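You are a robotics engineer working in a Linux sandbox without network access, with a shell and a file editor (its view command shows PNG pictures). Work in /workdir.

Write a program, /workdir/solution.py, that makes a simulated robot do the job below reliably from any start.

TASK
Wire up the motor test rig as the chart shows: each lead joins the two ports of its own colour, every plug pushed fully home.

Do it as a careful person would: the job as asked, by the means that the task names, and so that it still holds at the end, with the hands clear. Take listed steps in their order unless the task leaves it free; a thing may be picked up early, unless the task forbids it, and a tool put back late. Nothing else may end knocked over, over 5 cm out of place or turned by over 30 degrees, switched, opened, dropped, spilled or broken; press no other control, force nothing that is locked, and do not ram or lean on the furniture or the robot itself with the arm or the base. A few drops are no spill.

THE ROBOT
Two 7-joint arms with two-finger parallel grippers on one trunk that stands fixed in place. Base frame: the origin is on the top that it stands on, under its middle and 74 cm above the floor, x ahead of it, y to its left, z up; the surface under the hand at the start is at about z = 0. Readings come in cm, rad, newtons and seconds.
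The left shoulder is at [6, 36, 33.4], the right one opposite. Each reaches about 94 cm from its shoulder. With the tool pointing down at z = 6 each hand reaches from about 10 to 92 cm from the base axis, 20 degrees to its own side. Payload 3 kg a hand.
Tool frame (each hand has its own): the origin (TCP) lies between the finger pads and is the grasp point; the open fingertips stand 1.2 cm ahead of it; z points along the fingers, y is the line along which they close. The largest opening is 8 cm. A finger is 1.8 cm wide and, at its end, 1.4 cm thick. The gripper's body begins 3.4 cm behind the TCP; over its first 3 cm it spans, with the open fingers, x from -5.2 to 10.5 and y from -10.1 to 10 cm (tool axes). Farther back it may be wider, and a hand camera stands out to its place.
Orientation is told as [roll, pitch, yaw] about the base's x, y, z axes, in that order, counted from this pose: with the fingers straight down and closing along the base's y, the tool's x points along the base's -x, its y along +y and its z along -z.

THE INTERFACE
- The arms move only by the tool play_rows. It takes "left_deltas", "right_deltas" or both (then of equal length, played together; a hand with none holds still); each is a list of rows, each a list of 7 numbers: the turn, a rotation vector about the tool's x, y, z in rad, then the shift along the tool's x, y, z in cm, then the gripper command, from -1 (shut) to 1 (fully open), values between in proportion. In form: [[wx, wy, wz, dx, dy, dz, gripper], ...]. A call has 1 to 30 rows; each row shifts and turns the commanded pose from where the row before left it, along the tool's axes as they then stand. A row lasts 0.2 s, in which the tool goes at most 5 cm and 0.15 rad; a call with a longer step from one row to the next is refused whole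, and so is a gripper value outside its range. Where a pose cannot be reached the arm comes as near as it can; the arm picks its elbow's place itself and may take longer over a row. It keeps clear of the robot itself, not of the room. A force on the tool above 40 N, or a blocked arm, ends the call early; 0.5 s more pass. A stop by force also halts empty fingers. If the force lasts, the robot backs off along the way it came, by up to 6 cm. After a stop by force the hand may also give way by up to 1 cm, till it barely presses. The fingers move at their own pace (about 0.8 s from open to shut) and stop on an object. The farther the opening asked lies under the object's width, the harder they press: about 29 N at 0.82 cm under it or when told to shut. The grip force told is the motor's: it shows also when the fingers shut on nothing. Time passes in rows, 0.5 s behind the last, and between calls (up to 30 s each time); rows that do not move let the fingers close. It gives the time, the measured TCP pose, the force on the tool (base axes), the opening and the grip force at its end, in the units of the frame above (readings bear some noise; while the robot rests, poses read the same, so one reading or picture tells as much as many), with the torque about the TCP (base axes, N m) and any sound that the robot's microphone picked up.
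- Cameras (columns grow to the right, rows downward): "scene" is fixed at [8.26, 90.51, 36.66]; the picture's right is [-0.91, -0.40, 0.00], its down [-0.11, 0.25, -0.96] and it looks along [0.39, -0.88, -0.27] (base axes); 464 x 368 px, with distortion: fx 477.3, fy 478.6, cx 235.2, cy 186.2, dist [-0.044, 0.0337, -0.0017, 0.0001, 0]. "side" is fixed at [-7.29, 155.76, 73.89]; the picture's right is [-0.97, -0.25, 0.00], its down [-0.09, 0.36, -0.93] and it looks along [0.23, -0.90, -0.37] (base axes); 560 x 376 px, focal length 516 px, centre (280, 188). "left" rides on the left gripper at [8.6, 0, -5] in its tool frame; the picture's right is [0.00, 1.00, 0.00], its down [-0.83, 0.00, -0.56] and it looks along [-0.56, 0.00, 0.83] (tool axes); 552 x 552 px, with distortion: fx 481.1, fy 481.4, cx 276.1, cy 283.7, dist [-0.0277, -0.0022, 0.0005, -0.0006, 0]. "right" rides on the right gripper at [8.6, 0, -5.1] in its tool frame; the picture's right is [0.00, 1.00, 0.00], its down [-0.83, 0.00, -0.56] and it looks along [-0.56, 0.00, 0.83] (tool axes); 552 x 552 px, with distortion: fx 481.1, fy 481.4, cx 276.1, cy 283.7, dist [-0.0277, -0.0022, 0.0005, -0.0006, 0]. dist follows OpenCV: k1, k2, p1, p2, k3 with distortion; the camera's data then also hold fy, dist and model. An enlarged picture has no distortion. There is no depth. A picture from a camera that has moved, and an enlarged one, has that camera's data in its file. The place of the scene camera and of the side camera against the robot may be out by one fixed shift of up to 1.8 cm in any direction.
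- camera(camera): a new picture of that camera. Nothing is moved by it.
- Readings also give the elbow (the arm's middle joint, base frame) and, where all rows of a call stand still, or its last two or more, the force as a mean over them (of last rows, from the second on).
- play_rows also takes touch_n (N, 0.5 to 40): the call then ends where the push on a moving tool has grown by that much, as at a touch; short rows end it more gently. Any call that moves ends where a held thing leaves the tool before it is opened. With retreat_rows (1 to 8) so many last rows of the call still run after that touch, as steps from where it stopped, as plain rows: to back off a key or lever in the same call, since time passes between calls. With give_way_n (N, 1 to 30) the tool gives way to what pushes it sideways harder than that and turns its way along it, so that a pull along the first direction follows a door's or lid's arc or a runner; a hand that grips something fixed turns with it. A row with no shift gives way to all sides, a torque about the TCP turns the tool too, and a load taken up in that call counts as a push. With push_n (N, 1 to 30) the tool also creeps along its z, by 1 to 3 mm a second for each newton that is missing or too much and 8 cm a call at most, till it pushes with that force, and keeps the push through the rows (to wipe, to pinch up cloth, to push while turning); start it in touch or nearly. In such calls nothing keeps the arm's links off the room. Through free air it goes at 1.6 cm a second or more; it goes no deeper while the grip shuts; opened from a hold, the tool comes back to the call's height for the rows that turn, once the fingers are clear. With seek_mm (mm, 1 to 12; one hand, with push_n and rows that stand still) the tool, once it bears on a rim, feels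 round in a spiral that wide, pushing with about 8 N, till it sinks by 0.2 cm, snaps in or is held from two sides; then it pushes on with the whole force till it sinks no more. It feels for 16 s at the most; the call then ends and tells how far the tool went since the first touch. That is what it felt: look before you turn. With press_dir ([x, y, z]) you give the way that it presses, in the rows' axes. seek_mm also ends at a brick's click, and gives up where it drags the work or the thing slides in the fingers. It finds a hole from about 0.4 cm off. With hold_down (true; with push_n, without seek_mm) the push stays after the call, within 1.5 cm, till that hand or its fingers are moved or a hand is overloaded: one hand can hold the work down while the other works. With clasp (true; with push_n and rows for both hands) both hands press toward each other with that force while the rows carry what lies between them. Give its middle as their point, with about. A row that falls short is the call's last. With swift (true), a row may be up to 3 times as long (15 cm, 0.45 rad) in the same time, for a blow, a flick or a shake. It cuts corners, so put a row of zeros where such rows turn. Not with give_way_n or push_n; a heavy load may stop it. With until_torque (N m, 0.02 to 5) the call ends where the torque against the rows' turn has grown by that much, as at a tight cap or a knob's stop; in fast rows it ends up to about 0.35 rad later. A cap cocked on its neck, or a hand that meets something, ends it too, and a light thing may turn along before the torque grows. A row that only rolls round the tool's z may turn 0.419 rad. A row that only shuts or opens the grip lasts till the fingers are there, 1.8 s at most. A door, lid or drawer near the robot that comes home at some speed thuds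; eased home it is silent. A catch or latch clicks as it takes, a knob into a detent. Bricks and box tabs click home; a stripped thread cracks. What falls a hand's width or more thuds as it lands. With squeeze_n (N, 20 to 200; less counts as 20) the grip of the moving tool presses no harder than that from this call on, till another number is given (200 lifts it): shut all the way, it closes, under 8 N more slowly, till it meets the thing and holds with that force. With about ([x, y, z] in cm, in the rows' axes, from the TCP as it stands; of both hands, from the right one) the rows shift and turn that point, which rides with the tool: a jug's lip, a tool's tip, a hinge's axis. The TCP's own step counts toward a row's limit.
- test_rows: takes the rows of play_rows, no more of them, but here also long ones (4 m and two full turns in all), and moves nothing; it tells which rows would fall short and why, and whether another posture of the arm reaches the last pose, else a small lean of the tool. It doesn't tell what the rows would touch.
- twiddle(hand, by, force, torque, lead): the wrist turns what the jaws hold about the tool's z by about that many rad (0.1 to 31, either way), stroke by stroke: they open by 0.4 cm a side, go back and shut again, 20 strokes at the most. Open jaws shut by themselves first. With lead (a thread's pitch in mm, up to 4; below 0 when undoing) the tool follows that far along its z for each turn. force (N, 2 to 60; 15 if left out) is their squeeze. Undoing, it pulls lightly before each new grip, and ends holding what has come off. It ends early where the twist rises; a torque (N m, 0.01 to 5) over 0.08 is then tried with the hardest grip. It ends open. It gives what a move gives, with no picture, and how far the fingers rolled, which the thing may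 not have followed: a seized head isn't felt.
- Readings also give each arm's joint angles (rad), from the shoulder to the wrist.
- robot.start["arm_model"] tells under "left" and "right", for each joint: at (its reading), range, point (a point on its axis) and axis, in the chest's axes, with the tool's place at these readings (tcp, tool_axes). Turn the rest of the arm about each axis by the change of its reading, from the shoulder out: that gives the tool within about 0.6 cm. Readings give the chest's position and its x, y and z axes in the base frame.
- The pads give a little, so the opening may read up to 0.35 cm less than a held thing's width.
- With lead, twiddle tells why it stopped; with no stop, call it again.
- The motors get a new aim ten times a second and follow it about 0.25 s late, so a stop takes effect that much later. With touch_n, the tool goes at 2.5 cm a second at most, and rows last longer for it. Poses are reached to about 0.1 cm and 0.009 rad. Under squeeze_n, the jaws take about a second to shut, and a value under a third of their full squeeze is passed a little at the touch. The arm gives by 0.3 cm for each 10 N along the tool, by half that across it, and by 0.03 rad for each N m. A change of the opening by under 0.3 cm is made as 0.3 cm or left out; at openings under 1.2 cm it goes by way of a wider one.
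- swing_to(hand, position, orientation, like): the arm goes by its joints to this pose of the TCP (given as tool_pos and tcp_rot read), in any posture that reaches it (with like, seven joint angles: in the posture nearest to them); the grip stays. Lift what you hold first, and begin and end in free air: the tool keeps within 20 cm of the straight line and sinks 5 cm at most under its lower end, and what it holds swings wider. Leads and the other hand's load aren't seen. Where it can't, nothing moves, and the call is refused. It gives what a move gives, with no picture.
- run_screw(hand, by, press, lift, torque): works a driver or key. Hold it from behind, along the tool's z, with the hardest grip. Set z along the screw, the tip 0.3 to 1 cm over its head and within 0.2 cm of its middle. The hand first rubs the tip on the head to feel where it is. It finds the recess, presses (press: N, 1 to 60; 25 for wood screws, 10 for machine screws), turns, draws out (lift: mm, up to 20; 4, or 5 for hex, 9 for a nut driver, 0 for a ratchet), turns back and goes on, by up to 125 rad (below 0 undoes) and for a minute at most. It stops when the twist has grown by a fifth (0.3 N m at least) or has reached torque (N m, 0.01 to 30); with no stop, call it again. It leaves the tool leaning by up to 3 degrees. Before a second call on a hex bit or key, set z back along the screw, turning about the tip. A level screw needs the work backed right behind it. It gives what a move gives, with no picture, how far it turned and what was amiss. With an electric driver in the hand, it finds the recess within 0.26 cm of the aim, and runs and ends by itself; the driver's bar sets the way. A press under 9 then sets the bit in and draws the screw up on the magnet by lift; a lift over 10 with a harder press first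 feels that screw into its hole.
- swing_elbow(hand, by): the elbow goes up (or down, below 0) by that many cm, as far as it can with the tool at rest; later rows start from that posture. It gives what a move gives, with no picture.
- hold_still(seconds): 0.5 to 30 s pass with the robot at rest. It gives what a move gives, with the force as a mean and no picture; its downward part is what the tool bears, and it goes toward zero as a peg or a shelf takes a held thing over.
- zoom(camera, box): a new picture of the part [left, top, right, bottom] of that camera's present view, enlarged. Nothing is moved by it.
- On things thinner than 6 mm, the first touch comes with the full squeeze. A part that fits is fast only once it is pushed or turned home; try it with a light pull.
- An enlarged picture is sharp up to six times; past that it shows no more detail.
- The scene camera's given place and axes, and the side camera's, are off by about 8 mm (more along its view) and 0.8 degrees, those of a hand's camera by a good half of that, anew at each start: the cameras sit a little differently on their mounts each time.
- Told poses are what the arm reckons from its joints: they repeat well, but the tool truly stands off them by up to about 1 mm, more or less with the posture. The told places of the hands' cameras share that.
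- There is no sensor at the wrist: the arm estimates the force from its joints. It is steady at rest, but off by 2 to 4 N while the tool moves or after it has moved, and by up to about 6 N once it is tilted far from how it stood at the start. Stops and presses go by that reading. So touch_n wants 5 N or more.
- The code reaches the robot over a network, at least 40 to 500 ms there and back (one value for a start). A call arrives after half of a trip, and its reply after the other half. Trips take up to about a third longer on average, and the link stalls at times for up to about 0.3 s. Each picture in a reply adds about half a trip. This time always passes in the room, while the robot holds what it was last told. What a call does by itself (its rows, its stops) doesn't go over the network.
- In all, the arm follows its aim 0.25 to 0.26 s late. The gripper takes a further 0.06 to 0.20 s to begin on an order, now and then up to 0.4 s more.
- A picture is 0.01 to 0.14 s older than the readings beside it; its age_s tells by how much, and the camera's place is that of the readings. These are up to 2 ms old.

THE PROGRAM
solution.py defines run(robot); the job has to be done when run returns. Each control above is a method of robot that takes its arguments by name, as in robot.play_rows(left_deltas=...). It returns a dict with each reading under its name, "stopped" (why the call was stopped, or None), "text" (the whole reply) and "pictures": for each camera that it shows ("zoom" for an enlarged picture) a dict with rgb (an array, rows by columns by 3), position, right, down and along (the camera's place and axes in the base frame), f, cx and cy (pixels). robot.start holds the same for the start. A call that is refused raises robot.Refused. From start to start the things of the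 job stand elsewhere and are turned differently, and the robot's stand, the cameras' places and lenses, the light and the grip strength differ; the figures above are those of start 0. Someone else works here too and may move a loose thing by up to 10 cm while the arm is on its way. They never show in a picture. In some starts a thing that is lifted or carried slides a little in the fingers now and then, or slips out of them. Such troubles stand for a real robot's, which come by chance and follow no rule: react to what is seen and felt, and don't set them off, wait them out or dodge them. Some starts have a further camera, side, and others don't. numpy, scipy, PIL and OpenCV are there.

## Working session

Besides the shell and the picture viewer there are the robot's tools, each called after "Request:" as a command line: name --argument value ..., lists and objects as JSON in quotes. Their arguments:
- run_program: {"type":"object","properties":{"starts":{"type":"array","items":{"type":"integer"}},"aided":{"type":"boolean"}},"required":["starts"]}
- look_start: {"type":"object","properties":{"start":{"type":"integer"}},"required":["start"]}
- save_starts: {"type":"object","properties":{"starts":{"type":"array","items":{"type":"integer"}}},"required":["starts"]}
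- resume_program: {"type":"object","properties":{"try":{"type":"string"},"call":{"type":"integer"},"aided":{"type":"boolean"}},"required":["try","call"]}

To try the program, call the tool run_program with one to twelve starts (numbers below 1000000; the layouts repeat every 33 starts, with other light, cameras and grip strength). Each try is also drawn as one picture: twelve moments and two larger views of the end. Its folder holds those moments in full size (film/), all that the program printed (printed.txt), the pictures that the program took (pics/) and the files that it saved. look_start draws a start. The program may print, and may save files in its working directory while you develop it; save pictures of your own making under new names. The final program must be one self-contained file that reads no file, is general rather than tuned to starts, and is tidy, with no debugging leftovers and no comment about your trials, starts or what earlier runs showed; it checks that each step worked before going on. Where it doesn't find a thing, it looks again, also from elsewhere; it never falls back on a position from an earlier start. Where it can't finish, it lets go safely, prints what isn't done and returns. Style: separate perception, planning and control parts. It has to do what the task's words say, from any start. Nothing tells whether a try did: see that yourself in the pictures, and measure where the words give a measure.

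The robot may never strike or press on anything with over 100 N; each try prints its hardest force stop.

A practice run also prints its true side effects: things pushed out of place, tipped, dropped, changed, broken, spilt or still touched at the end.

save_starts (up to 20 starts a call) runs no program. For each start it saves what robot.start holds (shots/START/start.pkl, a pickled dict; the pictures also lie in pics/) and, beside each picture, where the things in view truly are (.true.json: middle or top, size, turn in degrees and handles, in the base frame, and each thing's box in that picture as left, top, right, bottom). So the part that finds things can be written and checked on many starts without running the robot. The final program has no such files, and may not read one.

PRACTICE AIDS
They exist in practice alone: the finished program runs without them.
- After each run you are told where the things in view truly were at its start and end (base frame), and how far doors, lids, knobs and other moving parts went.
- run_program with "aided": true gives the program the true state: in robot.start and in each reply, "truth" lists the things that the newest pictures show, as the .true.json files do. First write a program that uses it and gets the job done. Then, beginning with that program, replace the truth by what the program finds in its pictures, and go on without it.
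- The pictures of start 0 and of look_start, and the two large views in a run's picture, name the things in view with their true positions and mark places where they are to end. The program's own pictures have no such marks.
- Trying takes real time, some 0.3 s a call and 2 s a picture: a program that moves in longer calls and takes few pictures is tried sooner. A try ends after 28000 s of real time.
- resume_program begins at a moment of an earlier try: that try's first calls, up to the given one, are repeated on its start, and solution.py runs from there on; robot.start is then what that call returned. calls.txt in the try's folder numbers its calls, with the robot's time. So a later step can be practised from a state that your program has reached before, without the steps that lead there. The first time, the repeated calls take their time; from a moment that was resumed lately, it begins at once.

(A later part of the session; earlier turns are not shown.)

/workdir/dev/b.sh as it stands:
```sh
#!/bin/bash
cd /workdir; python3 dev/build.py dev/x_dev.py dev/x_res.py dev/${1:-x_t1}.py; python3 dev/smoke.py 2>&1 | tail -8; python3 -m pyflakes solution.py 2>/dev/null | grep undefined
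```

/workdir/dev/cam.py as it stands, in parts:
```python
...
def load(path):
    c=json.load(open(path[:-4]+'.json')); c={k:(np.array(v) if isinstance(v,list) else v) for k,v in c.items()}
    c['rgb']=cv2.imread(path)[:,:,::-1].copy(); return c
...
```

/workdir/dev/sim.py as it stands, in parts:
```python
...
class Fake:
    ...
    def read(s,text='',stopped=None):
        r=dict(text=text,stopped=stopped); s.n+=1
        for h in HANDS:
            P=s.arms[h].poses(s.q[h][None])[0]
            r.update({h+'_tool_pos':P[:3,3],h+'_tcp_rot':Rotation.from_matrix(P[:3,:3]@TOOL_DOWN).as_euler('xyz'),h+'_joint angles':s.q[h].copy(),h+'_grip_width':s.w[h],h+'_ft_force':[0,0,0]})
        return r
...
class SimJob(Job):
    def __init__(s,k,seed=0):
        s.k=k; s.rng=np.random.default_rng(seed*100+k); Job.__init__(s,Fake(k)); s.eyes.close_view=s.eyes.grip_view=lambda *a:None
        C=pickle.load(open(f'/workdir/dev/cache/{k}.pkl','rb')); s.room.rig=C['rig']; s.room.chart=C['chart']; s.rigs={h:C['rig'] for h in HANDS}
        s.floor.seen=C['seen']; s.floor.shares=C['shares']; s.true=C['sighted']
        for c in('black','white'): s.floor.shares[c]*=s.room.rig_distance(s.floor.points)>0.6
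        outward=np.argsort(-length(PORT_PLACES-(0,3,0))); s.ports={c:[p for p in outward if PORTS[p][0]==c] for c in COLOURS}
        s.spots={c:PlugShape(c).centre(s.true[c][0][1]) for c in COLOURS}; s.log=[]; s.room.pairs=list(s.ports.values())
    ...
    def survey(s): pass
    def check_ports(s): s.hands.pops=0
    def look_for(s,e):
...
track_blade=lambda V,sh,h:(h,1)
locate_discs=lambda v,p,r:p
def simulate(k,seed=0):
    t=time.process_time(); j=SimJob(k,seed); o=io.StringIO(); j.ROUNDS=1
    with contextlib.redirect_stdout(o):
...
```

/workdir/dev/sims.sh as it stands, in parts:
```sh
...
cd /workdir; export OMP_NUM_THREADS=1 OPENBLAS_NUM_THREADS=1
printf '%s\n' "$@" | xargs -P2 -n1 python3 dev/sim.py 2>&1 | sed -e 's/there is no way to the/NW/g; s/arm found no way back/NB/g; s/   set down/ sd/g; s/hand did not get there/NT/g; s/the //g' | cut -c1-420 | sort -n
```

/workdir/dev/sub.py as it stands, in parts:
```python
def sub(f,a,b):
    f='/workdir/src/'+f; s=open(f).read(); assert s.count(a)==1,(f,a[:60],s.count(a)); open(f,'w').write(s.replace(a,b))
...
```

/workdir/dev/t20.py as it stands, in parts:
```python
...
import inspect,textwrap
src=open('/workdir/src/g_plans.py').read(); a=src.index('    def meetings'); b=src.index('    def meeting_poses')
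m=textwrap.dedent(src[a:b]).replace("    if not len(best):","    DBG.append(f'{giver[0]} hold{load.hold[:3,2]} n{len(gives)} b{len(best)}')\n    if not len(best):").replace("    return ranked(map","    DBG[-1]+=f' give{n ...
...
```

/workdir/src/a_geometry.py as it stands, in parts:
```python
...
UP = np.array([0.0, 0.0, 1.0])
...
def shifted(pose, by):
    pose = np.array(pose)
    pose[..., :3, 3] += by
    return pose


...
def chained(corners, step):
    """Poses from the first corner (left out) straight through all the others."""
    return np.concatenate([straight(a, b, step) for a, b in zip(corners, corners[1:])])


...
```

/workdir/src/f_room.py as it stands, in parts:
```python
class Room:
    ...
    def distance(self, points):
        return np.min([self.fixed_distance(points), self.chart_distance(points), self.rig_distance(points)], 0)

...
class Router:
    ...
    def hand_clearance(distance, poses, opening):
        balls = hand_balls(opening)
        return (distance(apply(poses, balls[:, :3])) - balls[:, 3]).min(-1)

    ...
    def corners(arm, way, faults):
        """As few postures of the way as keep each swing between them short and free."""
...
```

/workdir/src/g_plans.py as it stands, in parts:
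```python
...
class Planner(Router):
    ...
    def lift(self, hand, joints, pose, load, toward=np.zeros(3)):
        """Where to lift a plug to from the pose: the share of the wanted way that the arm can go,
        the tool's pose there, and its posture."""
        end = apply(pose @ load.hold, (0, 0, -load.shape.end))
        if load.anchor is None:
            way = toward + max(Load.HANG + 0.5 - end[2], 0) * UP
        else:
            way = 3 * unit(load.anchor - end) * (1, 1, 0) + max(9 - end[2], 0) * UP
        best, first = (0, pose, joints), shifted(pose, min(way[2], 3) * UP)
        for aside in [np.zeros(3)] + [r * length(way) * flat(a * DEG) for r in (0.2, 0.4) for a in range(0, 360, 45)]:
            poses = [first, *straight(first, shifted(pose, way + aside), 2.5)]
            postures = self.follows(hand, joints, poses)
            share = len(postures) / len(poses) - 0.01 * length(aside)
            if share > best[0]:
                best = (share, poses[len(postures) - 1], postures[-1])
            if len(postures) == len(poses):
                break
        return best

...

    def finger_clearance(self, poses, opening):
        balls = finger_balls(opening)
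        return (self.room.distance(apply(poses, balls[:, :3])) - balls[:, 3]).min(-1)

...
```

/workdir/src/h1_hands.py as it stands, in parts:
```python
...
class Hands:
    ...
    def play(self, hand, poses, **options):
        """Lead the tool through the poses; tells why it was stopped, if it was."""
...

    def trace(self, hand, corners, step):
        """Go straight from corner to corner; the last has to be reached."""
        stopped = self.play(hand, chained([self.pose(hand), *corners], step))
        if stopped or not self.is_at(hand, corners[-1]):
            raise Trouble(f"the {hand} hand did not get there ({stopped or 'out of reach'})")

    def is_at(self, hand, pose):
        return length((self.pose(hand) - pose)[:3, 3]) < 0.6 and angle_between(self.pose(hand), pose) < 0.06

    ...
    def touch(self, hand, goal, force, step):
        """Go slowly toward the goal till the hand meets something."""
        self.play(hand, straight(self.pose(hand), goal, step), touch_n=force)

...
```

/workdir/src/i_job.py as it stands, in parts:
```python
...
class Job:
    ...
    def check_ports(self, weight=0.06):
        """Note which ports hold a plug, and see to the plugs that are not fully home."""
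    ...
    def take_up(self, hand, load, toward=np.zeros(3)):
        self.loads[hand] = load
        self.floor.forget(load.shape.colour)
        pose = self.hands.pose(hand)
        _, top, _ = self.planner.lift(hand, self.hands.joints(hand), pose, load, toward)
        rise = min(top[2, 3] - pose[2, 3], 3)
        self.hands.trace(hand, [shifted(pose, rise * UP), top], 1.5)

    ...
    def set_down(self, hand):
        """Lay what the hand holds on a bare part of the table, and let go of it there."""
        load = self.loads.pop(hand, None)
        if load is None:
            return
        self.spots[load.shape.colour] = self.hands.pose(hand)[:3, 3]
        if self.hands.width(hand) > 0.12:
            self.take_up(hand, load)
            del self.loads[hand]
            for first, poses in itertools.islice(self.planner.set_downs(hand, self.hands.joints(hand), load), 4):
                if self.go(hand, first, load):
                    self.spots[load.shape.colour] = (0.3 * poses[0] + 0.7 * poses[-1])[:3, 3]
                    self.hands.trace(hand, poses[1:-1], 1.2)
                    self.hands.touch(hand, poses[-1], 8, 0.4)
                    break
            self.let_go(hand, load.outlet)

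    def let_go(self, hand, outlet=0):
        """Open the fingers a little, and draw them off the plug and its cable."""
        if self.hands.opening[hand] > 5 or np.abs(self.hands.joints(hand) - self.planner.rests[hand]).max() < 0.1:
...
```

```bash
cd /workdir; cat src/f_room.py; cat dev/x_dev.py
```

```text
class Room:
    """What stands around the hands. Distances have each thing's safety margin taken off."""

    def __init__(self):
        self.rig = None
        self.chart = None
        self.seated = {}        # the ports that hold a plug: the direction in which its cable leaves
        self.pairs = []         # the pairs of ports that a lead is to join

    def chart_distance(self, points):
        if self.chart is None:
            x, side, z = points[..., 0] - 45, -np.inf, points[..., 2]
        else:
            x, y, z = np.moveaxis(apply(inverse(self.chart), points), -1, 0)
            side = np.abs(y) - CHART_WIDTH / 2
        face = z * np.sin(CHART_LEAN) - x * np.cos(CHART_LEAN)
        outside = np.stack(np.broadcast_arrays(face, side, z - CHART_HEIGHT), -1)
        return length(np.maximum(outside, 0)) + np.minimum(outside.max(-1), 0) - 1.0

    def rig_distance(self, points):
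        if self.rig is None:
            return points[..., 2] - 6
        local = apply(inverse(self.rig), points)
        distances = [box_distance(local, *box) for box in [RIG_PLATE] + RIG_PARTS]
        distances += [box_distance(local, port, port + 3.0 * UP) - 0.6 for port in PORT_PLACES[list(self.seated)]]
        return np.min(distances, 0)

    def port(self, index):
        return apply(self.rig, PORT_PLACES[index])

    def loop_distance(self, points):
        """The distance from where the plugged leads may stand; they yield, but are best kept away from."""
        distances = [np.full(points.shape[:-1], 99.0)]
        for ports in (ports for ports in self.pairs if set(ports) <= set(self.seated)):
            corners = np.array([self.port(port) + far * self.seated[port] for port in ports for far in (0, 6)])
            distances.append(box_distance(points, corners.min(0), corners.max(0) + 5 * UP) - 2)
        return np.min(distances, 0)

    @staticmethod
    def fixed_distance(points):
        """The table, the robot's stand and the bounds of the work space."""
        x, y, z = np.moveaxis(points, -1, 0)
        mirrored = np.stack([x, np.abs(y), z], -1)
        return np.min([z, y + 53, 74 - x,
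                       box_distance(points, (-20, -2, 0), (2, 2, 12)) - 3.8,
                       box_distance(points, (-30, 0, 0), (-3, 0, 100)) - 5.5,
                       box_distance(mirrored, (-5, 36, 0), (6, 36, 8)) - 10.5,
                       box_distance(mirrored, (6, 36, 0), (6, 36, 30)) - 10.1,
                       length(mirrored - (6, 36, 33)) - 14.0,
                       box_distance(points, (14, 41, 0), (80, 80, 3.5)),
                       box_distance(points, (14, 52, 0), (80, 80, 14)),
                       box_distance(points, (47, 41, 0), (80, 80, 27))], 0)

    def distance(self, points):
        return np.min([self.fixed_distance(points), self.chart_distance(points), self.rig_distance(points)], 0)

    def floor_height(self, points):
        """The height of the table or of the rig's plate under the points."""
        return RIG_PLATE[1][2] * (box_distance(apply(inverse(self.rig), points) * (1, 1, 0), *RIG_PLATE) < 0.02)

    def in_sight(self, points, eye):
        """Whether nothing stands on the points or between them and the eye."""
        rays = unit(eye - points)
        return np.min([self.distance(points + d * rays) for d in np.arange(0, 5, 0.7)], 0) > -0.1


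class Load:
    """A plug in a hand. Its lead either hangs free or ends in a port, the anchor."""

    HANG = 25.0
    TETHER = CABLE_LENGTH - 4.5

    def __init__(self, shape, hold, anchor=None, curl=np.zeros(3), outlet=0):
        self.shape, self.hold, self.anchor = shape, hold, anchor
        self.curl = curl        # the side to which the cable tends, in the tool's axes
        self.outlet = outlet    # the sign of the tool's x where the cable comes out from between the fingers

    def leeway(self, room, poses):
        """How far the hand may still go before the plug strikes, the cable pulls, or its free end catches."""
        tip, end = np.moveaxis(self.shape.points(poses @ self.hold, 0, self.shape.end), 1, 0)
        rows = [room.distance(tip) - 2, room.loop_distance(tip)]
        if self.anchor is not None:
            return rows + [self.TETHER - length(end - self.anchor - 3.3 * UP)]
        foot = end - 21 * UP
        return rows + [end[:, 2] - self.HANG,
                       np.min([room.rig_distance(foot), room.loop_distance(foot), room.chart_distance(foot)], 0) - 3]


class Router:
    """Checks postures against the room and the other arm, and finds ways between them."""

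    ROOMY = 1.5

    def __init__(self, start, room):
        self.arms = {hand: Arm(start, hand) for hand in HANDS}
        self.room = room
        self.random = np.random.default_rng(0)

    def room_clearance(self, hand, joints, opening, fingers=True):
        centres, radii = self.arms[hand].balls(joints, opening)
        return (self.room.distance(centres) - radii)[:, 0 if fingers else FINGER_BALLS:-1].min(1)

    @staticmethod
    def hand_clearance(distance, poses, opening):
        balls = hand_balls(opening)
        return (distance(apply(poses, balls[:, :3])) - balls[:, 3]).min(-1)

    def arm_clearance(self, hand, joints, opening, partner_joints, partner_opening, fingers=True):
        return ball_gap(*self.arms[hand].balls(joints, opening),
                        *self.arms[other(hand)].balls(partner_joints, partner_opening), fingers)

    def route(self, hand, state, goal, load=None):
        """Postures on a free way from the arm's state to the goal posture, or None.

        state gives each hand's (joints, opening)."""
        arm = self.arms[hand]
        (start, opening), (partner, partner_opening) = state[hand], state[other(hand)]

        def measures(joints):
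            poses, points, _ = arm.frames(joints)
            return np.array([self.room_clearance(hand, joints, opening) - self.ROOMY,
                             self.arm_clearance(hand, joints, opening, partner[None], partner_opening) - 2.5,
                             10 * (arm.margins(joints).min(1) - 0.12),
                             points[:, 3, 1] * arm.side - 12,
                             self.hand_clearance(self.room.loop_distance, poses, opening),
                             *(load.leeway(self.room, poses) if load else ())])

        floor = np.minimum(measures(np.array([start, goal])).min(1) - 0.15, 0)

        def faults(joints, spare=0.0):
            return length(np.maximum(floor[:, None] + spare - measures(joints), 0).T)

        ways = [joint_line(start, goal)]
        while faults(ways[-1][::4]).any() or faults(ways[-1]).any():
            if len(ways) == 40:
                ways.sort(key=lambda way: faults(way[::3]).sum())
                eased = (way for trial in ways[:4] if (way := self.eased(trial, faults)) is not None)
                return next((self.corners(arm, way, faults) for way in eased), None)
            ways.append(self.trial_way(arm, start, goal, min(len(ways) / 20, 1.0)))
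        return self.corners(arm, ways[-1], faults)

    @staticmethod
    def eased(way, faults):
        """The way bent, step by step, till it has no faults; or None."""
        share = np.linspace(0, 1, len(way))
        spare = np.tile(1.2 * np.sqrt(share * (1 - share)), 8)
        for round_ in range(30):
            probes = way + 0.01 * np.eye(8, 7, -1)[:, None]
            levels = faults(probes.reshape(-1, 7), spare).reshape(8, -1)
            slopes = (levels[1:] - levels[0]).T / 0.01
            moves = -slopes * (levels[0] / ((slopes ** 2).sum(1) + 9))[:, None]
            blend = np.exp(-((share[:, None] - share) / (0.1 + 0.1 * (round_ % 2))) ** 2) * (levels[0] + 0.01)
            moves = blend @ moves / blend.sum(1, keepdims=True) * np.minimum(8 * share * (1 - share), 1)[:, None]
            way = way + moves / max(1, np.abs(moves).max() / 0.15)
            way[1:-1] = (way[:-2] + 6 * way[1:-1] + way[2:]) / 8
            run = np.r_[0, np.cumsum(length(np.diff(way, axis=0)))]
            way = np.column_stack([np.interp(share * run[-1], run, joint) for joint in way.T])
            if not faults(way).any():
                return way
        return None

    def trial_way(self, arm, start, goal, spread):
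        """A way on which the tool keeps to a straight line but for a random bulge."""
        joints = joint_line(start, goal)
        share = np.linspace(0, 1, len(joints))[:, None]
        bulge = np.sin(np.pi * share) ** self.random.uniform(0.6, 1)
        ends = arm.poses(np.array([start, goal]))[:, :3, 3]
        detour = self.random.normal((-3, 3 * arm.side, 5), 7) * spread * self.random.uniform()
        places = ends[0] + share * (ends[1] - ends[0]) + bulge * detour
        inner = (joints + bulge * self.random.normal(0, 0.5 * spread, 7))[1:-1]
        for _ in range(4):
            goals = arm.poses(inner)
            goals[:, :3, 3] = places[1:-1]
            inner = arm.step(inner, goals, turning=0.15)[0]
        return np.vstack([start, inner, goal])

    @staticmethod
    def corners(arm, way, faults):
        """As few postures of the way as keep each swing between them short and free."""
        corners, at = [], 0
        while at < len(way) - 1:
            to = len(way) - 1
            while to > at + 1:
                if np.abs(way[to] - way[at]).max() < 1.3:
                    line = joint_line(way[at], way[to])
                    heights = arm.poses(line)[:, 2, 3]
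                    if heights.min() > min(heights[0], heights[-1]) - 3 and not faults(line).any():
                        break
                to = at + max(1, (to - at) * 4 // 5)
            corners.append(way[to])
            at = to
        return corners


def joint_line(start, goal):
    return np.linspace(start, goal, int(np.clip(np.abs(goal - start).max() / 0.04, 12, 70)))
import pickle,time,traceback,functools
np.set_printoptions(precision=2,suppress=True,linewidth=200)
class Dev:
    F=None; n=0; robot=None; fits=[]; job=None; truth=None; depth=0; quiet=False; states=[]
def note(*a): print(*a,file=Dev.F); Dev.F.flush()
class Spy:
    def __init__(s,r): s.r=r; s.start=r.start; s.Refused=r.Refused
    def __getattr__(s,name):
        def f(**k):
            Dev.n+=1
            try: r=getattr(s.r,name)(**k)
            except s.Refused as e: note(f'   #{Dev.n} {name} REFUSED',str(e)[:300]); raise
            if 'truth' in r and r['truth']: Dev.truth=r['truth']
            if 'stopped' in r and 'left_tool_pos' in r:
                h=k.get('hand') or ('left' if 'left_deltas' in k else 'right')
                extra=[l for l in r['text'].splitlines() if l.startswith('heard') or 'short' in l or 'slid' in l]
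                o={a:b for a,b in k.items() if a not in('hand','left_deltas','right_deltas','position','orientation','like','press_dir','about')}
                if not Dev.quiet or r['stopped']: note(f'   #{Dev.n} t{r["t"]:.0f} {name[:4]} {h[0]}',np.array(r[h+'_tool_pos']),np.round(np.array(r[h+'_tcp_rot'])/DEG).astype(int),'w',r[h+'_grip_width'],'F',np.array(r[h+'_ft_force']).round(0),o or '',(r['stopped'] or '').split('; the commanded')[0].split('hand): ')[-1],' '.join(extra)[:300])
            else: note(f'   #{Dev.n} {name}',k)
            return r
        return f
def brief(a):
    if isinstance(a,PlugShape): return a.colour
    if isinstance(a,Errand): return f'{a.shape.colour}>{a.port}'
    if isinstance(a,Load): return f'curl{a.curl}'
    if isinstance(a,(str,int,np.integer)): return str(a)
    return '.'
def trace(cls,name):
    f=getattr(cls,name)
    @functools.wraps(f)
    def g(self,*a,**k):
        note(f'> {name}',*map(brief,a),'cpu',round(time.process_time()))
        return f(self,*a,**k)
    setattr(cls,name,g)
def pack(v):
    ok,b=cv2.imencode('.jpg',v.image.astype(np.uint8)[:,:,::-1],[cv2.IMWRITE_JPEG_QUALITY,97,cv2.IMWRITE_JPEG_SAMPLING_FACTOR,cv2.IMWRITE_JPEG_SAMPLING_FACTOR_444])
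    return dict(jpg=b,pose=v.pose,focal=v.focal,centre=v.centre,dist=v.dist,**v.dev)
_vi=View.__init__
def _vinit(s,picture,mount=np.eye(4),balls=((),()),palette=None,*a,**k):
    _vi(s,picture,mount,balls,palette,*a,**k); s.dev=dict(span=(a or (42,))[0],balls=balls,palette=palette and dict(vars(palette)),n=Dev.n,truth=Dev.truth,tools=Dev.job and {h:(Dev.job.hands.pose(h),Dev.job.hands.width(h)) for h in HANDS})
View.__init__=_vinit
def logged(kind,views,shape,guess,pose,fit,**more):
    d=inverse(guess)@pose; c=apply(pose,(0,0,-shape.end/2))
    T=[t for t in (Dev.truth or []) if t['name']==shape.colour+' plug']
    t=min(T,key=lambda t:length(c-t['centre'])) if T else None
    held=kind in('hold','blade'); t=None if kind not in('rest','near') else t
    note('   fit',len(Dev.fits),kind,shape.colour,*(('tip',pose[:3,3],'tilt',np.round(pose[:2,2]/DEG),'abs',round((np.arctan2(pose[1,0],pose[0,0])/DEG+90)%180-90)) if held else (c,'slope',round(np.arcsin(pose[2,2])/DEG))),'moved',shape.centre(d)+shape.middle*UP,d[:2,2],'roll',round(np.arctan2(d[1,0],d[0,0])/DEG),'fit',np.round(fit,2),*(('| err',c-t['centre'],t['tilt']) if t and length(c-t['centre'])<4 else ()))
    Dev.fits.append(dict(kind=kind,views=[pack(v) for v in views],colour=shape.colour,guess=guess,pose=pose,fits=fit,n=Dev.n,**more))
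def caller(): return traceback.extract_stack()[-3].name
_fit,_track,_rest,_blade=fit_plug,track_plug,locate_resting_plug,track_blade
def fit_plug(views,doubts,shape,guess,spread,*a):
    r=_fit(views,doubts,shape,guess,spread,*a)
    if caller()=='pick_up': logged('near',views,shape,guess,*r)
    return r
def track_plug(view,doubt,shape,hold,spread):
    r=_track(view,doubt,shape,hold,spread); logged('over' if caller()=='hand_over' else 'hold',[view],shape,hold,*r); return r
def locate_resting_plug(views,shape,guess,room):
    r=_rest(views,shape,guess,room); logged('rest',views,shape,guess,*r); return r
def track_blade(V,shape,hold):
    r=_blade(V,shape,hold); logged('blade',V,shape,hold,*r); return r
_tap=Job.tap
def _ltap(s,hand,plug):
    Dev.quiet=True
    try: r=_tap(s,hand,plug)
    finally: Dev.quiet=False
    m=min((shifted(seated_pose(s.room.rig,p,PlugShape('white')),.92*UP) for p in (8,9)),key=lambda m:length((m-r)[:3,3])); d=inverse(m)@r; e=inverse(m)@plug
    note(f'   #{Dev.n} tap want',e[:2,3],'got',d[:3,3],'tw',round((np.arctan2(d[1,0],d[0,0])/DEG+90)%180-90),'F',np.round(s.hands.reading[hand+'_ft_force']),'snap'*s.hands.heard('snap')); return r
Job.tap=_ltap
_ld=Job.lay_down
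def _lld(s,hand,errand,ways):
    w=_ld(s,hand,errand,ways); c=w.pose[:3,:3]@s.loads[hand].curl; note('   curl',round(np.arctan2(c[1],c[0])/DEG)%360); return w
Job.lay_down=_lld
_up=Planner.useful_picks
def _lup(s,errand,plug,curl):
    r=_up(s,errand,plug,curl)
    if not r:
        note('   no useful pick; picks:',len(s.picks(errand.shape,plug)),'state',len(Dev.states))
        Dev.states.append(dict(colour=errand.shape.colour,port=errand.port,anchor_port=errand.anchor_port,plug=plug,curl=curl,room=pickle.dumps(vars(s.room)),seen=s.floor.seen.astype(np.float16),shares={k:v.astype(np.float16) for k,v in s.floor.shares.items()},mishaps=s.mishaps))
    return r
Planner.useful_picks=_lup
for _n in [n for n in vars(Job) if n not in('__init__','go','go_to_any','rest','look_at','wired','errand','grasp','hover','take_up','let_go','tap','look_from_side','go_over_port','disc_offset','attempt','loose_plugs','look_for','loosen','withdraw','undone','push_home','draw_out','ROUNDS','ATTEMPTS') and not n.startswith('__') and callable(getattr(Job,n)) and not isinstance(vars(Job)[n],staticmethod)]: trace(Job,_n)
def snap(tag,point=None):
    J=Dev.job; R=J.hands.robot
    try:
        h=min(HANDS,key=lambda h:J.hands.pose(h)[2,3]); p=J.hands.pose(h)[:3,3]
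        note('   SNAP',tag); R.camera(camera=h); R.camera(camera=other(h))
        v=View(R.start['pictures']['scene']); u=np.clip(v.project(p*(1,1,.6)),(70,70),(394,298)); R.zoom(camera='scene',box=[int(x) for x in np.r_[u-70,u+70]])
    except Exception as e: note('snap failed',e)
_rec=Job.recover
def _lrec(s):
    if any(np.abs(s.hands.joints(h)-s.planner.rests[h]).max()>.1 for h in HANDS): snap('recover')
    return _rec(s)
Job.recover=_lrec
_sd=Job.set_down
def _lsd(s,hand):
    had=hand in s.loads; c=had and s.loads[hand].shape.colour; r=_sd(s,hand)
    if had: note('   set down at',s.spots[c])
    return r
Job.set_down=_lsd
_do=Job.disc_offset
def _ldo(s,hand,place):
    r=_do(s,hand,place); note('   disc',r); return r
Job.disc_offset=_ldo
def dev_run(robot,body):
    Dev.F=open('log.txt','w')
    try:
        Dev.job=Job(Spy(robot)); body(Dev.job)
    except Exception as e:
        traceback.print_exc(file=Dev.F); print('EXC',str(e)[:100])
    if Dev.job: pickle.dump((Dev.job.rigs,[pack(v) for v in getattr(Dev.job,'port_views',[])],dict(Dev.job.room.seated)),open('ports.pkl','wb'))
    pickle.dump(Dev.snaps,open('snaps.pkl','wb')); pickle.dump(Dev.zooms,open('zooms.pkl','wb'))
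    pickle.dump(Dev.states,open('states.pkl','wb'))
    pickle.dump(Dev.fits,open('fits.pkl','wb')); Dev.F.close()

_ti=PortWatch.take_in
def _lti(s,view,rig):
    _ti(s,view,rig); c=apply(rig,PORT_PLACES[s.port]); T=[round(t['centre'][2]-c[2]-1.05,1) for t in Dev.truth or () if 'plug' in t['name'] and length((t['centre']-c)[:2])<.6]
    Dev.zooms.append((s.port,dict(pack(view),rig=rig,who=caller(),rise=s.rises[-1],fit=s.fits[-1],weight=s.weights[-1],open=s.open,true=T)))
    if not s.open: note('   port',s.port,np.round([s.rises[-1],s.fits[-1],s.weights[-1]],2),T)
PortWatch.take_in=_lti
_print=print; Dev.msgs=[]
def print(*a,**k):
    if 'file' in k: return _print(*a,**k)
    m=' '.join(map(str,a)); note('TROUBLE',m); Dev.msgs.append(f'#{Dev.n} '+m.replace(' lead:',':').replace('the ','').replace('no plug can be taken where it lies','NG').split('; commanded')[0][:60])
_ic=Hands.is_caught
def _lic(s,hand):
    r=_ic(s,hand); note('   caught',r); return r
Hands.is_caught=_lic

Dev.snaps={}; Dev.zooms=[]
_cn=Job.connect
def _lcn(s,errand):
    Dev.snaps[Dev.n]=pickle.dumps(dict(rigs=s.rigs,ports=s.ports,spots=s.spots,room=vars(s.room),mounts=s.eyes.mounts,palettes={h:vars(p) for h,p in s.eyes.palettes.items()},mishaps=s.planner.mishaps,laid=s.planner.laid)); return _cn(s,errand)
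Job.connect=_lcn
def restore(job,blob):
    S=pickle.loads(blob); job.rigs,job.ports,job.spots=S['rigs'],S['ports'],S['spots']; vars(job.room).update(S['room']); job.eyes.mounts=S['mounts']; job.planner.mishaps=S['mishaps']; job.planner.laid=S['laid']
    for h,d in S['palettes'].items(): P=job.eyes.palettes[h]=Palette.__new__(Palette); vars(P).update(d)
    for h in HANDS: job.hands.opening[h]=min(8,job.hands.width(h))
```

```bash
cd /workdir; cat dev/t.py; python3 dev/t.py 075_start48 230 12 6 | cut -c1-220; echo ------; python3 dev/t.py 075_start39 321 8 12 | cut -c1-220; cat src/e_arm.py | sed -n 1,128p
```

```text
#!/usr/bin/env python3
# t.py RUN call [before] [after] : log lines around a call
import sys,re
run,call=sys.argv[1],int(sys.argv[2]); b=int(sys.argv[3]) if len(sys.argv)>3 else 15; a=int(sys.argv[4]) if len(sys.argv)>4 else 2
on=False
for l in open(f'/workdir/runs/{run}/log.txt'):
    m=re.match(r'\s+#(\d+) ',l)
    if m:
        n=int(m.group(1)); on=call-b<=n<=call+a
    if on:
        l=re.sub(r' cpu \d+','',l.rstrip()); l=l.replace("{'push_n': 30, 'seek_mm': 4}",'PRESS').replace('it sank and bears again, or is held from two sides','sank').replace('(the readings are from after the stop)','')
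        l=re.sub(r"\{'camera': '(\w)\w+'.*",r'\1',l); l=re.sub(r'\s+',' ',l).replace('[ ','[')
        print(l[:170])
 #218 zoom r
 #219 t420 swin r [39.35 -15.9 20.69] [18 8 75] w 8.0 F [0. -1. 0.]
 #220 t422 swin r [38.1 -14.27 18.1 ] [7 -4 142] w 8.0 F [0. -0. 0.]
 #221 t424 swin r [36.81 -12.89 17.08] [0 0 -174] w 8.0 F [2. -1. 0.]
 #222 zoom r
 fit 15 rest yellow [30.96 -13.94 0.55] slope -3 moved [0.01 -0.05 0.15] [-0.05 -0.02] roll 0 fit 0.92 | err [-0.04 0.06 -0.15] 84
 #223 t428 play r [36.81 -12.91 17.08] [0 0 -174] w 3.51 F [2. -1. 0.]
 #224 t431 swin r [32.31 -14.88 8.62] [1 -5 118] w 3.51 F [-1. -1. 0.]
 #225 t432 swin r [31.15 -15.42 6.31] [0 -3 97] w 3.51 F [0. -2. 1.]
 #226 zoom r
 fit 16 near yellow [30.98 -13.88 0.55] slope -5 moved [0.01 -0.04 -0.06] [-0.03 0.02] roll 0 fit [0.85] | err [-0.02 0.12 -0.15] 84
 #227 t434 play r [31.19 -15.2 2.79] [0 -5 96] w 2.0 F [1. -0. 0.]
 #228 t437 play r [31.07 -15.17 1.32] [0 -5 96] w 2.0 F [0. -0. 0.] {'touch_n': 12}
 #229 t438 play r [31.07 -15.16 1.32] [0 -5 96] w 1.01 F [0. -0. 0.]
 #230 t439 play r [31.07 -15.16 1.32] [0 -5 96] w 1.01 F [0. -0. 0.]
> hand_over right yellow>4
 #231 t441 swin r [34.44 -13.55 4.64] [1 -13 96] w 1.04 F [-13. -5. 1.] the force on the tool passed its limit at 44 N 
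TROUBLE yellow lead: the right arm was stopped (stopped (right hand): the force on the tool passed its limit at 44 N ; the commanded pose is now the measured one)
 SNAP recover
 #232 camera r
 #233 camera l
 #234 zoom s
> recover
> set_down left
> set_down right
 #235 t445 play r [36.63 -11.38 9.12] [0 -13 96] w 1.01 F [0. -2. -0.]
 #236 t448 swin r [36.7 -16.74 7.71] [0 0 120] w 1.01 F [0. -1. 1.]
------
 #313 t568 play l [37. 36.98 43.97] [0 0 -90] w 3.49 F [0. 1. -0.]
 #314 t570 swin l [43.99 9. 28.04] [10 11 -80] w 3.49 F [-2. 1. -1.]
 #315 t573 swin l [7.94 -15.79 4.26] [0 0 -80] w 3.49 F [2. 1. -1.]
 #316 t574 play l [8.02 -15.8 2.57] [0 0 -80] w 3.2 F [1. -0. 1.]
 #317 t576 play l [8.02 -15.79 1.31] [0 0 -80] w 3.2 F [-1. 0. 1.] {'touch_n': 12}
 #318 t578 play l [8.04 -15.79 1.31] [0 0 -80] w 0.2 F [-1. -0. 0.]
 #319 t582 play l [8.01 -15.91 24.93] [0 0 -80] w 0.2 F [0. 2. -2.] left hand out of reach, approached as far as the arm can: row 18 (row 18: the arm would meet the other
TROUBLE orange lead: the left hand did not get there (out of reach)
 SNAP recover
 #320 camera l
 #321 camera r
 #322 zoom s
> recover
> set_down right
> set_down left
 #323 t584 play l [8.01 -15.9 24.91] [0 0 -80] w 0.2 F [0. 2. -2.] left hand out of reach, approached as far as the arm can: row 1 (row 1: the arm would meet the other ar
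TROUBLE the left hand did not get there (out of reach)
 #324 t585 play l [8.01 -15.91 24.91] [0 0 -80] w 1.69 F [0. 2. -2.] heard: thud
 #325 t586 play l [8.01 -15.91 24.91] [0 0 -80] w 1.69 F [0. 2. -2.] left hand out of reach, approached as far as the arm can: row 1 (row 1: the arm would meet the other 
 #326 t588 play l [8.01 -15.9 24.9 ] [0 0 -80] w 5.49 F [0. 2. -2.]
 #327 t589 play l [8.01 -15.9 24.9 ] [0 0 -80] w 5.49 F [0. 2. -2.] left hand out of reach, approached as far as the arm can: row 2 (row 2: the arm would meet the other a
 #328 t590 play l [8.01 -15.91 24.9 ] [0 0 -80] w 5.99 F [0. 2. -2.]
 #329 t592 swin l [40.4 15.09 38.23] [4 7 -84] w 5.99 F [-1. 2. -1.]
 #330 t594 swin l [36.97 36.97 44.05] [0 0 -90] w 5.99 F [0. 1. -1.]
> check_ports
 #331 t596 play l [36.98 37.01 44.02] [0 0 -90] w 7.99 F [0. 1. -1.]
 #332 t598 swin l [32.35 14.43 33.96] [0 -1 -49] w 7.99 F [0. 2. -1.]
 #333 t601 swin l [16.66 4.4 22.06] [0 0 0] w 7.99 F [1. 2. 0.]


# =============================================================================
# Planning: the arms, the room, and ways through it
# =============================================================================

def finger_balls(opening):
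    """The fingers as balls (x, y, z, radius) in the tool frame."""
    y = opening / 2
    return np.array([ball for s in (-1, 1) for ball in (
        *[(x, s * (y + d), 0.85, 0.36) for x in (-0.56, 0.56) for d in (0.35, 1.05)],
        (0, s * (y + 0.8), -0.3, 0.95), (0, s * (y + 1.3), -2.2, 1.3))])


FINGER_BALLS = len(finger_balls(0))
PALM_BALLS = np.array([*[(x, y, -4.2, 0.8) for x in (-1.25, 1.25) for y in np.linspace(-9.4, 9.4, 11)],
                       *[(0, y, -7.2, 3.1) for y in np.linspace(-7.2, 7.2, 7)],
                       *[(x, y, -9.0, 1.0) for x in (-1.6, 1.6) for y in (-9.3, 9.3)],
                       *[(-4.4, y, z, 0.85) for y in (-1.2, 1.2) for z in (-6.3, -8.5)],
                       (9.0, 0, -5.7, 1.8), (7.0, 0, -7.6, 0.8), (5.5, 0, -9.0, 0.8),
                       (0, 6.5, -13.5, 2.8), (0, 0, -13.0, 4.8), (0, 0, -18.0, 5.0), (0, 0, -23.5, 5.5)])


def hand_balls(opening):
    return np.vstack([finger_balls(opening), PALM_BALLS])


def ball_gap(centres, radii, other_centres, other_radii, fingers=True):
    """The least gap between the balls of two hands or arms, with or without that between their fingers."""
    squares = ((centres ** 2).sum(-1)[:, :, None] + (other_centres ** 2).sum(-1)[:, None]
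               - 2 * centres @ other_centres.swapaxes(1, 2))
    gaps = np.sqrt(np.maximum(squares, 0)) - radii[:, None] - other_radii
    if not fingers:
        gaps[:, :FINGER_BALLS, :FINGER_BALLS] = np.inf
    return gaps.min((1, 2))


class Arm:
    """Kinematics of one arm, for many postures at once."""

    def __init__(self, start, hand):
        model = start["arm_model"][hand]
        chest = make_pose(start["chest position"], np.array(start["chest axes"]).T)
        self.side = 1 if hand == "left" else -1
        self.at = np.array(model["at"])
        self.points = apply(chest, model["point"])
        self.axes = unit(np.array(model["axis"]) @ chest[:3, :3].T)
        self.tool = chest @ make_pose(model["tcp"], Rotation.from_matrix(np.array(model["tool_axes"]).T).as_matrix())
        self.low, self.high = np.array(model["range"]).T
        self.skew = np.array([np.cross(np.eye(3), axis) for axis in self.axes])

    def frames(self, joints):
        """The tool's poses, and a point on each joint's axis with that axis."""
        change = (joints - self.at)[..., None, None]
        turns = np.eye(3) + np.sin(change) * self.skew + (1 - np.cos(change)) * (self.skew @ self.skew)
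        axes, shift = np.tile(np.eye(3), (len(joints), 1, 1)), np.zeros((len(joints), 3))
        points, lines = [], []
        for i in range(7):
            points.append(axes @ self.points[i] + shift)
            lines.append(axes @ self.axes[i])
            axes = axes @ turns[:, i]
            shift = points[-1] - axes @ self.points[i]
        poses = np.tile(np.eye(4), (len(joints), 1, 1))
        poses[:, :3, :3], poses[:, :3, 3] = axes @ self.tool[:3, :3], axes @ self.tool[:3, 3] + shift
        return poses, np.stack(points, 1), np.stack(lines, 1)

    def poses(self, joints):
        return self.frames(joints)[0]

    def margins(self, joints):
        return np.minimum(joints - self.low, self.high - joints)

    def step(self, joints, goals, ease=0.0, damping=1e-4, turning=1.0):
        """One least-squares step toward the goals; ease moves the elbow toward a restful posture."""
        poses, points, lines = self.frames(joints)
        jacobian = np.concatenate([np.cross(lines, poses[:, None, :3, 3] - points) / 100, turning * lines], 2)
        spin = Rotation.from_matrix(goals[..., :3, :3] @ poses[:, :3, :3].transpose(0, 2, 1)).as_rotvec()
        error = np.concatenate([(goals[..., :3, 3] - poses[:, :3, 3]) / 100, turning * spin], 1)
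        wish = np.maximum(0.55 - (joints - self.low), 0) - np.maximum(0.55 - (self.high - joints), 0)
        wish[:, 2] -= 0.12 * joints[:, 2]
        elbow = points[:, 3]
        outward = self.side * np.cross(lines[:, :3], elbow[:, None] - points[:, :3])[..., 1]
        wish[:, :3] += 0.003 * outward * (np.clip(self.side * elbow[:, 1:2], 20, 36) - self.side * elbow[:, 1:2])
        wish *= ease
        need = error - (wish[:, None] @ jacobian)[:, 0]
        gram = jacobian.transpose(0, 2, 1) @ jacobian + damping * np.eye(6)
        move = wish + (jacobian @ np.linalg.solve(gram, need[..., None]))[..., 0]
        return joints + move / np.maximum(1, np.abs(move).max(1, keepdims=True) / 0.6), length(error)

    def follow(self, joints, goals):
        """The postures that the arm takes by itself on a short way to the goals."""
        for _ in range(4):
            joints, error = self.step(joints, goals)
        return joints, error < 3e-3

    def strain(self, joints):
        """How awkward postures are; infinite where they will not do."""
        margins = self.margins(joints)
        elbow = self.frames(joints)[1][:, 3]
        cost = (np.maximum(1 - margins / 0.5, 0) ** 2).sum(1) + 0.2 * joints[:, 2] ** 2
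        fit = (margins > [0.2, 0.2, 0.2, 0.07, 0.25, 0.27, 0.27]).all(1)
        return np.where(fit & (elbow[:, 2] > 42) & (np.abs(elbow[:, 1] * self.side - 26) < 13), cost, np.inf)

    def postures(self, goals, near=None, pull=0.15):
        """The best posture for each goal, and its cost: its strain, and pull for each rad away from near."""
        seeds = np.array([[0.5, 0.2, 0, 2.3, a, 0.8, b] for a in (-1.6, 0, 1.6) for b in (-2.8, -0.8, 1.2)])
        joints, targets = np.tile(seeds, (len(goals), 1)), np.repeat(goals, len(seeds), 0)
        for i in range(26):
            joints, error = self.step(joints, targets, ease=0.7 * (i < 22), damping=2e-3 if i < 18 else 1e-4)
            joints = np.clip(joints, self.low, self.high)
        cost = np.where(error < 2e-3, self.strain(joints), np.inf).reshape(len(goals), -1)
        joints = joints.reshape(len(goals), -1, 7)
        if near is not None:
            cost = cost + pull * length(joints - near[..., None, :])
        return joints[np.arange(len(goals)), cost.argmin(1)], cost.min(1)

    def balls(self, joints, opening):
        """Centres and radii of balls that fill the arm, the hand first."""
        poses, points, lines = self.frames(joints)
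        hand = hand_balls(opening)
        shoulder, upper, elbow, wrist = (points[:, i] for i in (0, 2, 3, 4))
        along, across = -self.side * lines[:, 4], lines[:, 5]
        links = [(wrist, 5.5), (wrist + 8 * across, 5.5), (wrist - 9 * along + 8 * across, 4.0),
                 (wrist - 17 * along + 6 * across, 4.5), (wrist - 25 * along + across, 6.0),
                 (wrist - 33 * along, 6.5), (elbow - 5 * lines[:, 3], 6.5), (elbow + 5 * lines[:, 3], 6.5),
                 (0.25 * shoulder + 0.75 * upper, 7.0)]
        centres = np.concatenate([apply(poses, hand[:, :3]), np.stack([c for c, _ in links], 1)], 1)
        return centres, np.r_[hand[:, 3], [r for _, r in links]]
```

```bash
cd /workdir; cat dev/sub.py; python3 - <<'E'
exec(open('dev/sub.py').read())
sub('g_plans.py','''        best, first = (0, pose, joints), shifted(pose, min(way[2], 3) * UP)
''','''        first = shifted(pose, min(way[2], 3) * UP)
        best = (0, first, joints)
''')
sub('h1_hands.py','''    def trace(self, hand, corners, step):
        """Go straight from corner to corner; the last has to be reached."""
        stopped = self.play(hand, chained([self.pose(hand), *corners], step))
        if stopped or not self.is_at(hand, corners[-1]):''','''    def trace(self, hand, corners, step, exact=True):
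        """Go straight from corner to corner; if exact, the last has to be reached."""
        stopped = self.play(hand, chained([self.pose(hand), *corners], step))
        if stopped or exact and not self.is_at(hand, corners[-1]):''')
sub('i_job.py','''        self.hands.trace(hand, [shifted(pose, rise * UP), top], 1.5)''','''        self.hands.trace(hand, [shifted(pose, rise * UP), top], 1.5, exact=False)''')
sub('i_job.py','''                    self.hands.touch(hand, poses[-1], 8, 0.4)
                    break
''','''                    self.hands.touch(hand, poses[-1], 8, 0.4)
                    break
            else:
                pose = self.hands.pose(hand)
                self.hands.touch(hand, shifted(pose, -self.planner.headroom(pose, load) * UP), 8, 1.0)
''')
sub('g_plans.py','''    def finger_clearance(self, poses, opening):''','''    def headroom(self, pose, load):
        """How far the hand and its plug can go straight down."""
        drops = np.arange(0, pose[2, 3], 0.5)
        poses = np.array([shifted(pose, -drop * UP) for drop in drops])
        room = np.minimum(self.hand_clearance(self.room.distance, poses, 6), self.room.distance((poses @ load.hold)[:, :3, 3]))
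        return drops[max(np.cumprod(room > 0.5).sum() - 1, 0)]

    def finger_clearance(self, poses, opening):''')
s=open('dev/sim.py').read()
s=s.replace("s.eyes.close_view=s.eyes.grip_view=lambda *a:None","s.eyes.close_view=s.eyes.grip_view=s.eyes.port_view=lambda *a:None")
s=s.replace("def check_ports(s): s.hands.pops=0","def check_ports(s,*a): s.hands.pops=0")
s=s.replace("locate_discs=lambda v,p,r:p","locate_discs=lambda v,p,r:p\nPortWatch.take_in=lambda *a:None\nPortWatch.rise=lambda s:0")
open('dev/sim.py','w').write(s)
E
dev/b.sh; dev/sims.sh 3 12
```

```text
def sub(f,a,b):
    f='/workdir/src/'+f; s=open(f).read(); assert s.count(a)==1,(f,a[:60],s.count(a)); open(f,'w').write(s.replace(a,b))
def between(f,a,z,b):
    f='/workdir/src/'+f; s=open(f).read(); assert s.count(a)==1,(f,a,s.count(a)); i=s.index(a); j=s.index(z,i+len(a)); open(f,'w').write(s[:i]+b+s[j:])
smoke ok: first call play_rows
3 12 54s bl190 ye260 or270 wh170 re210 bl190 | 
12 12 32s bl190 ye240 or180 wh140 re180 bl70 | 
```

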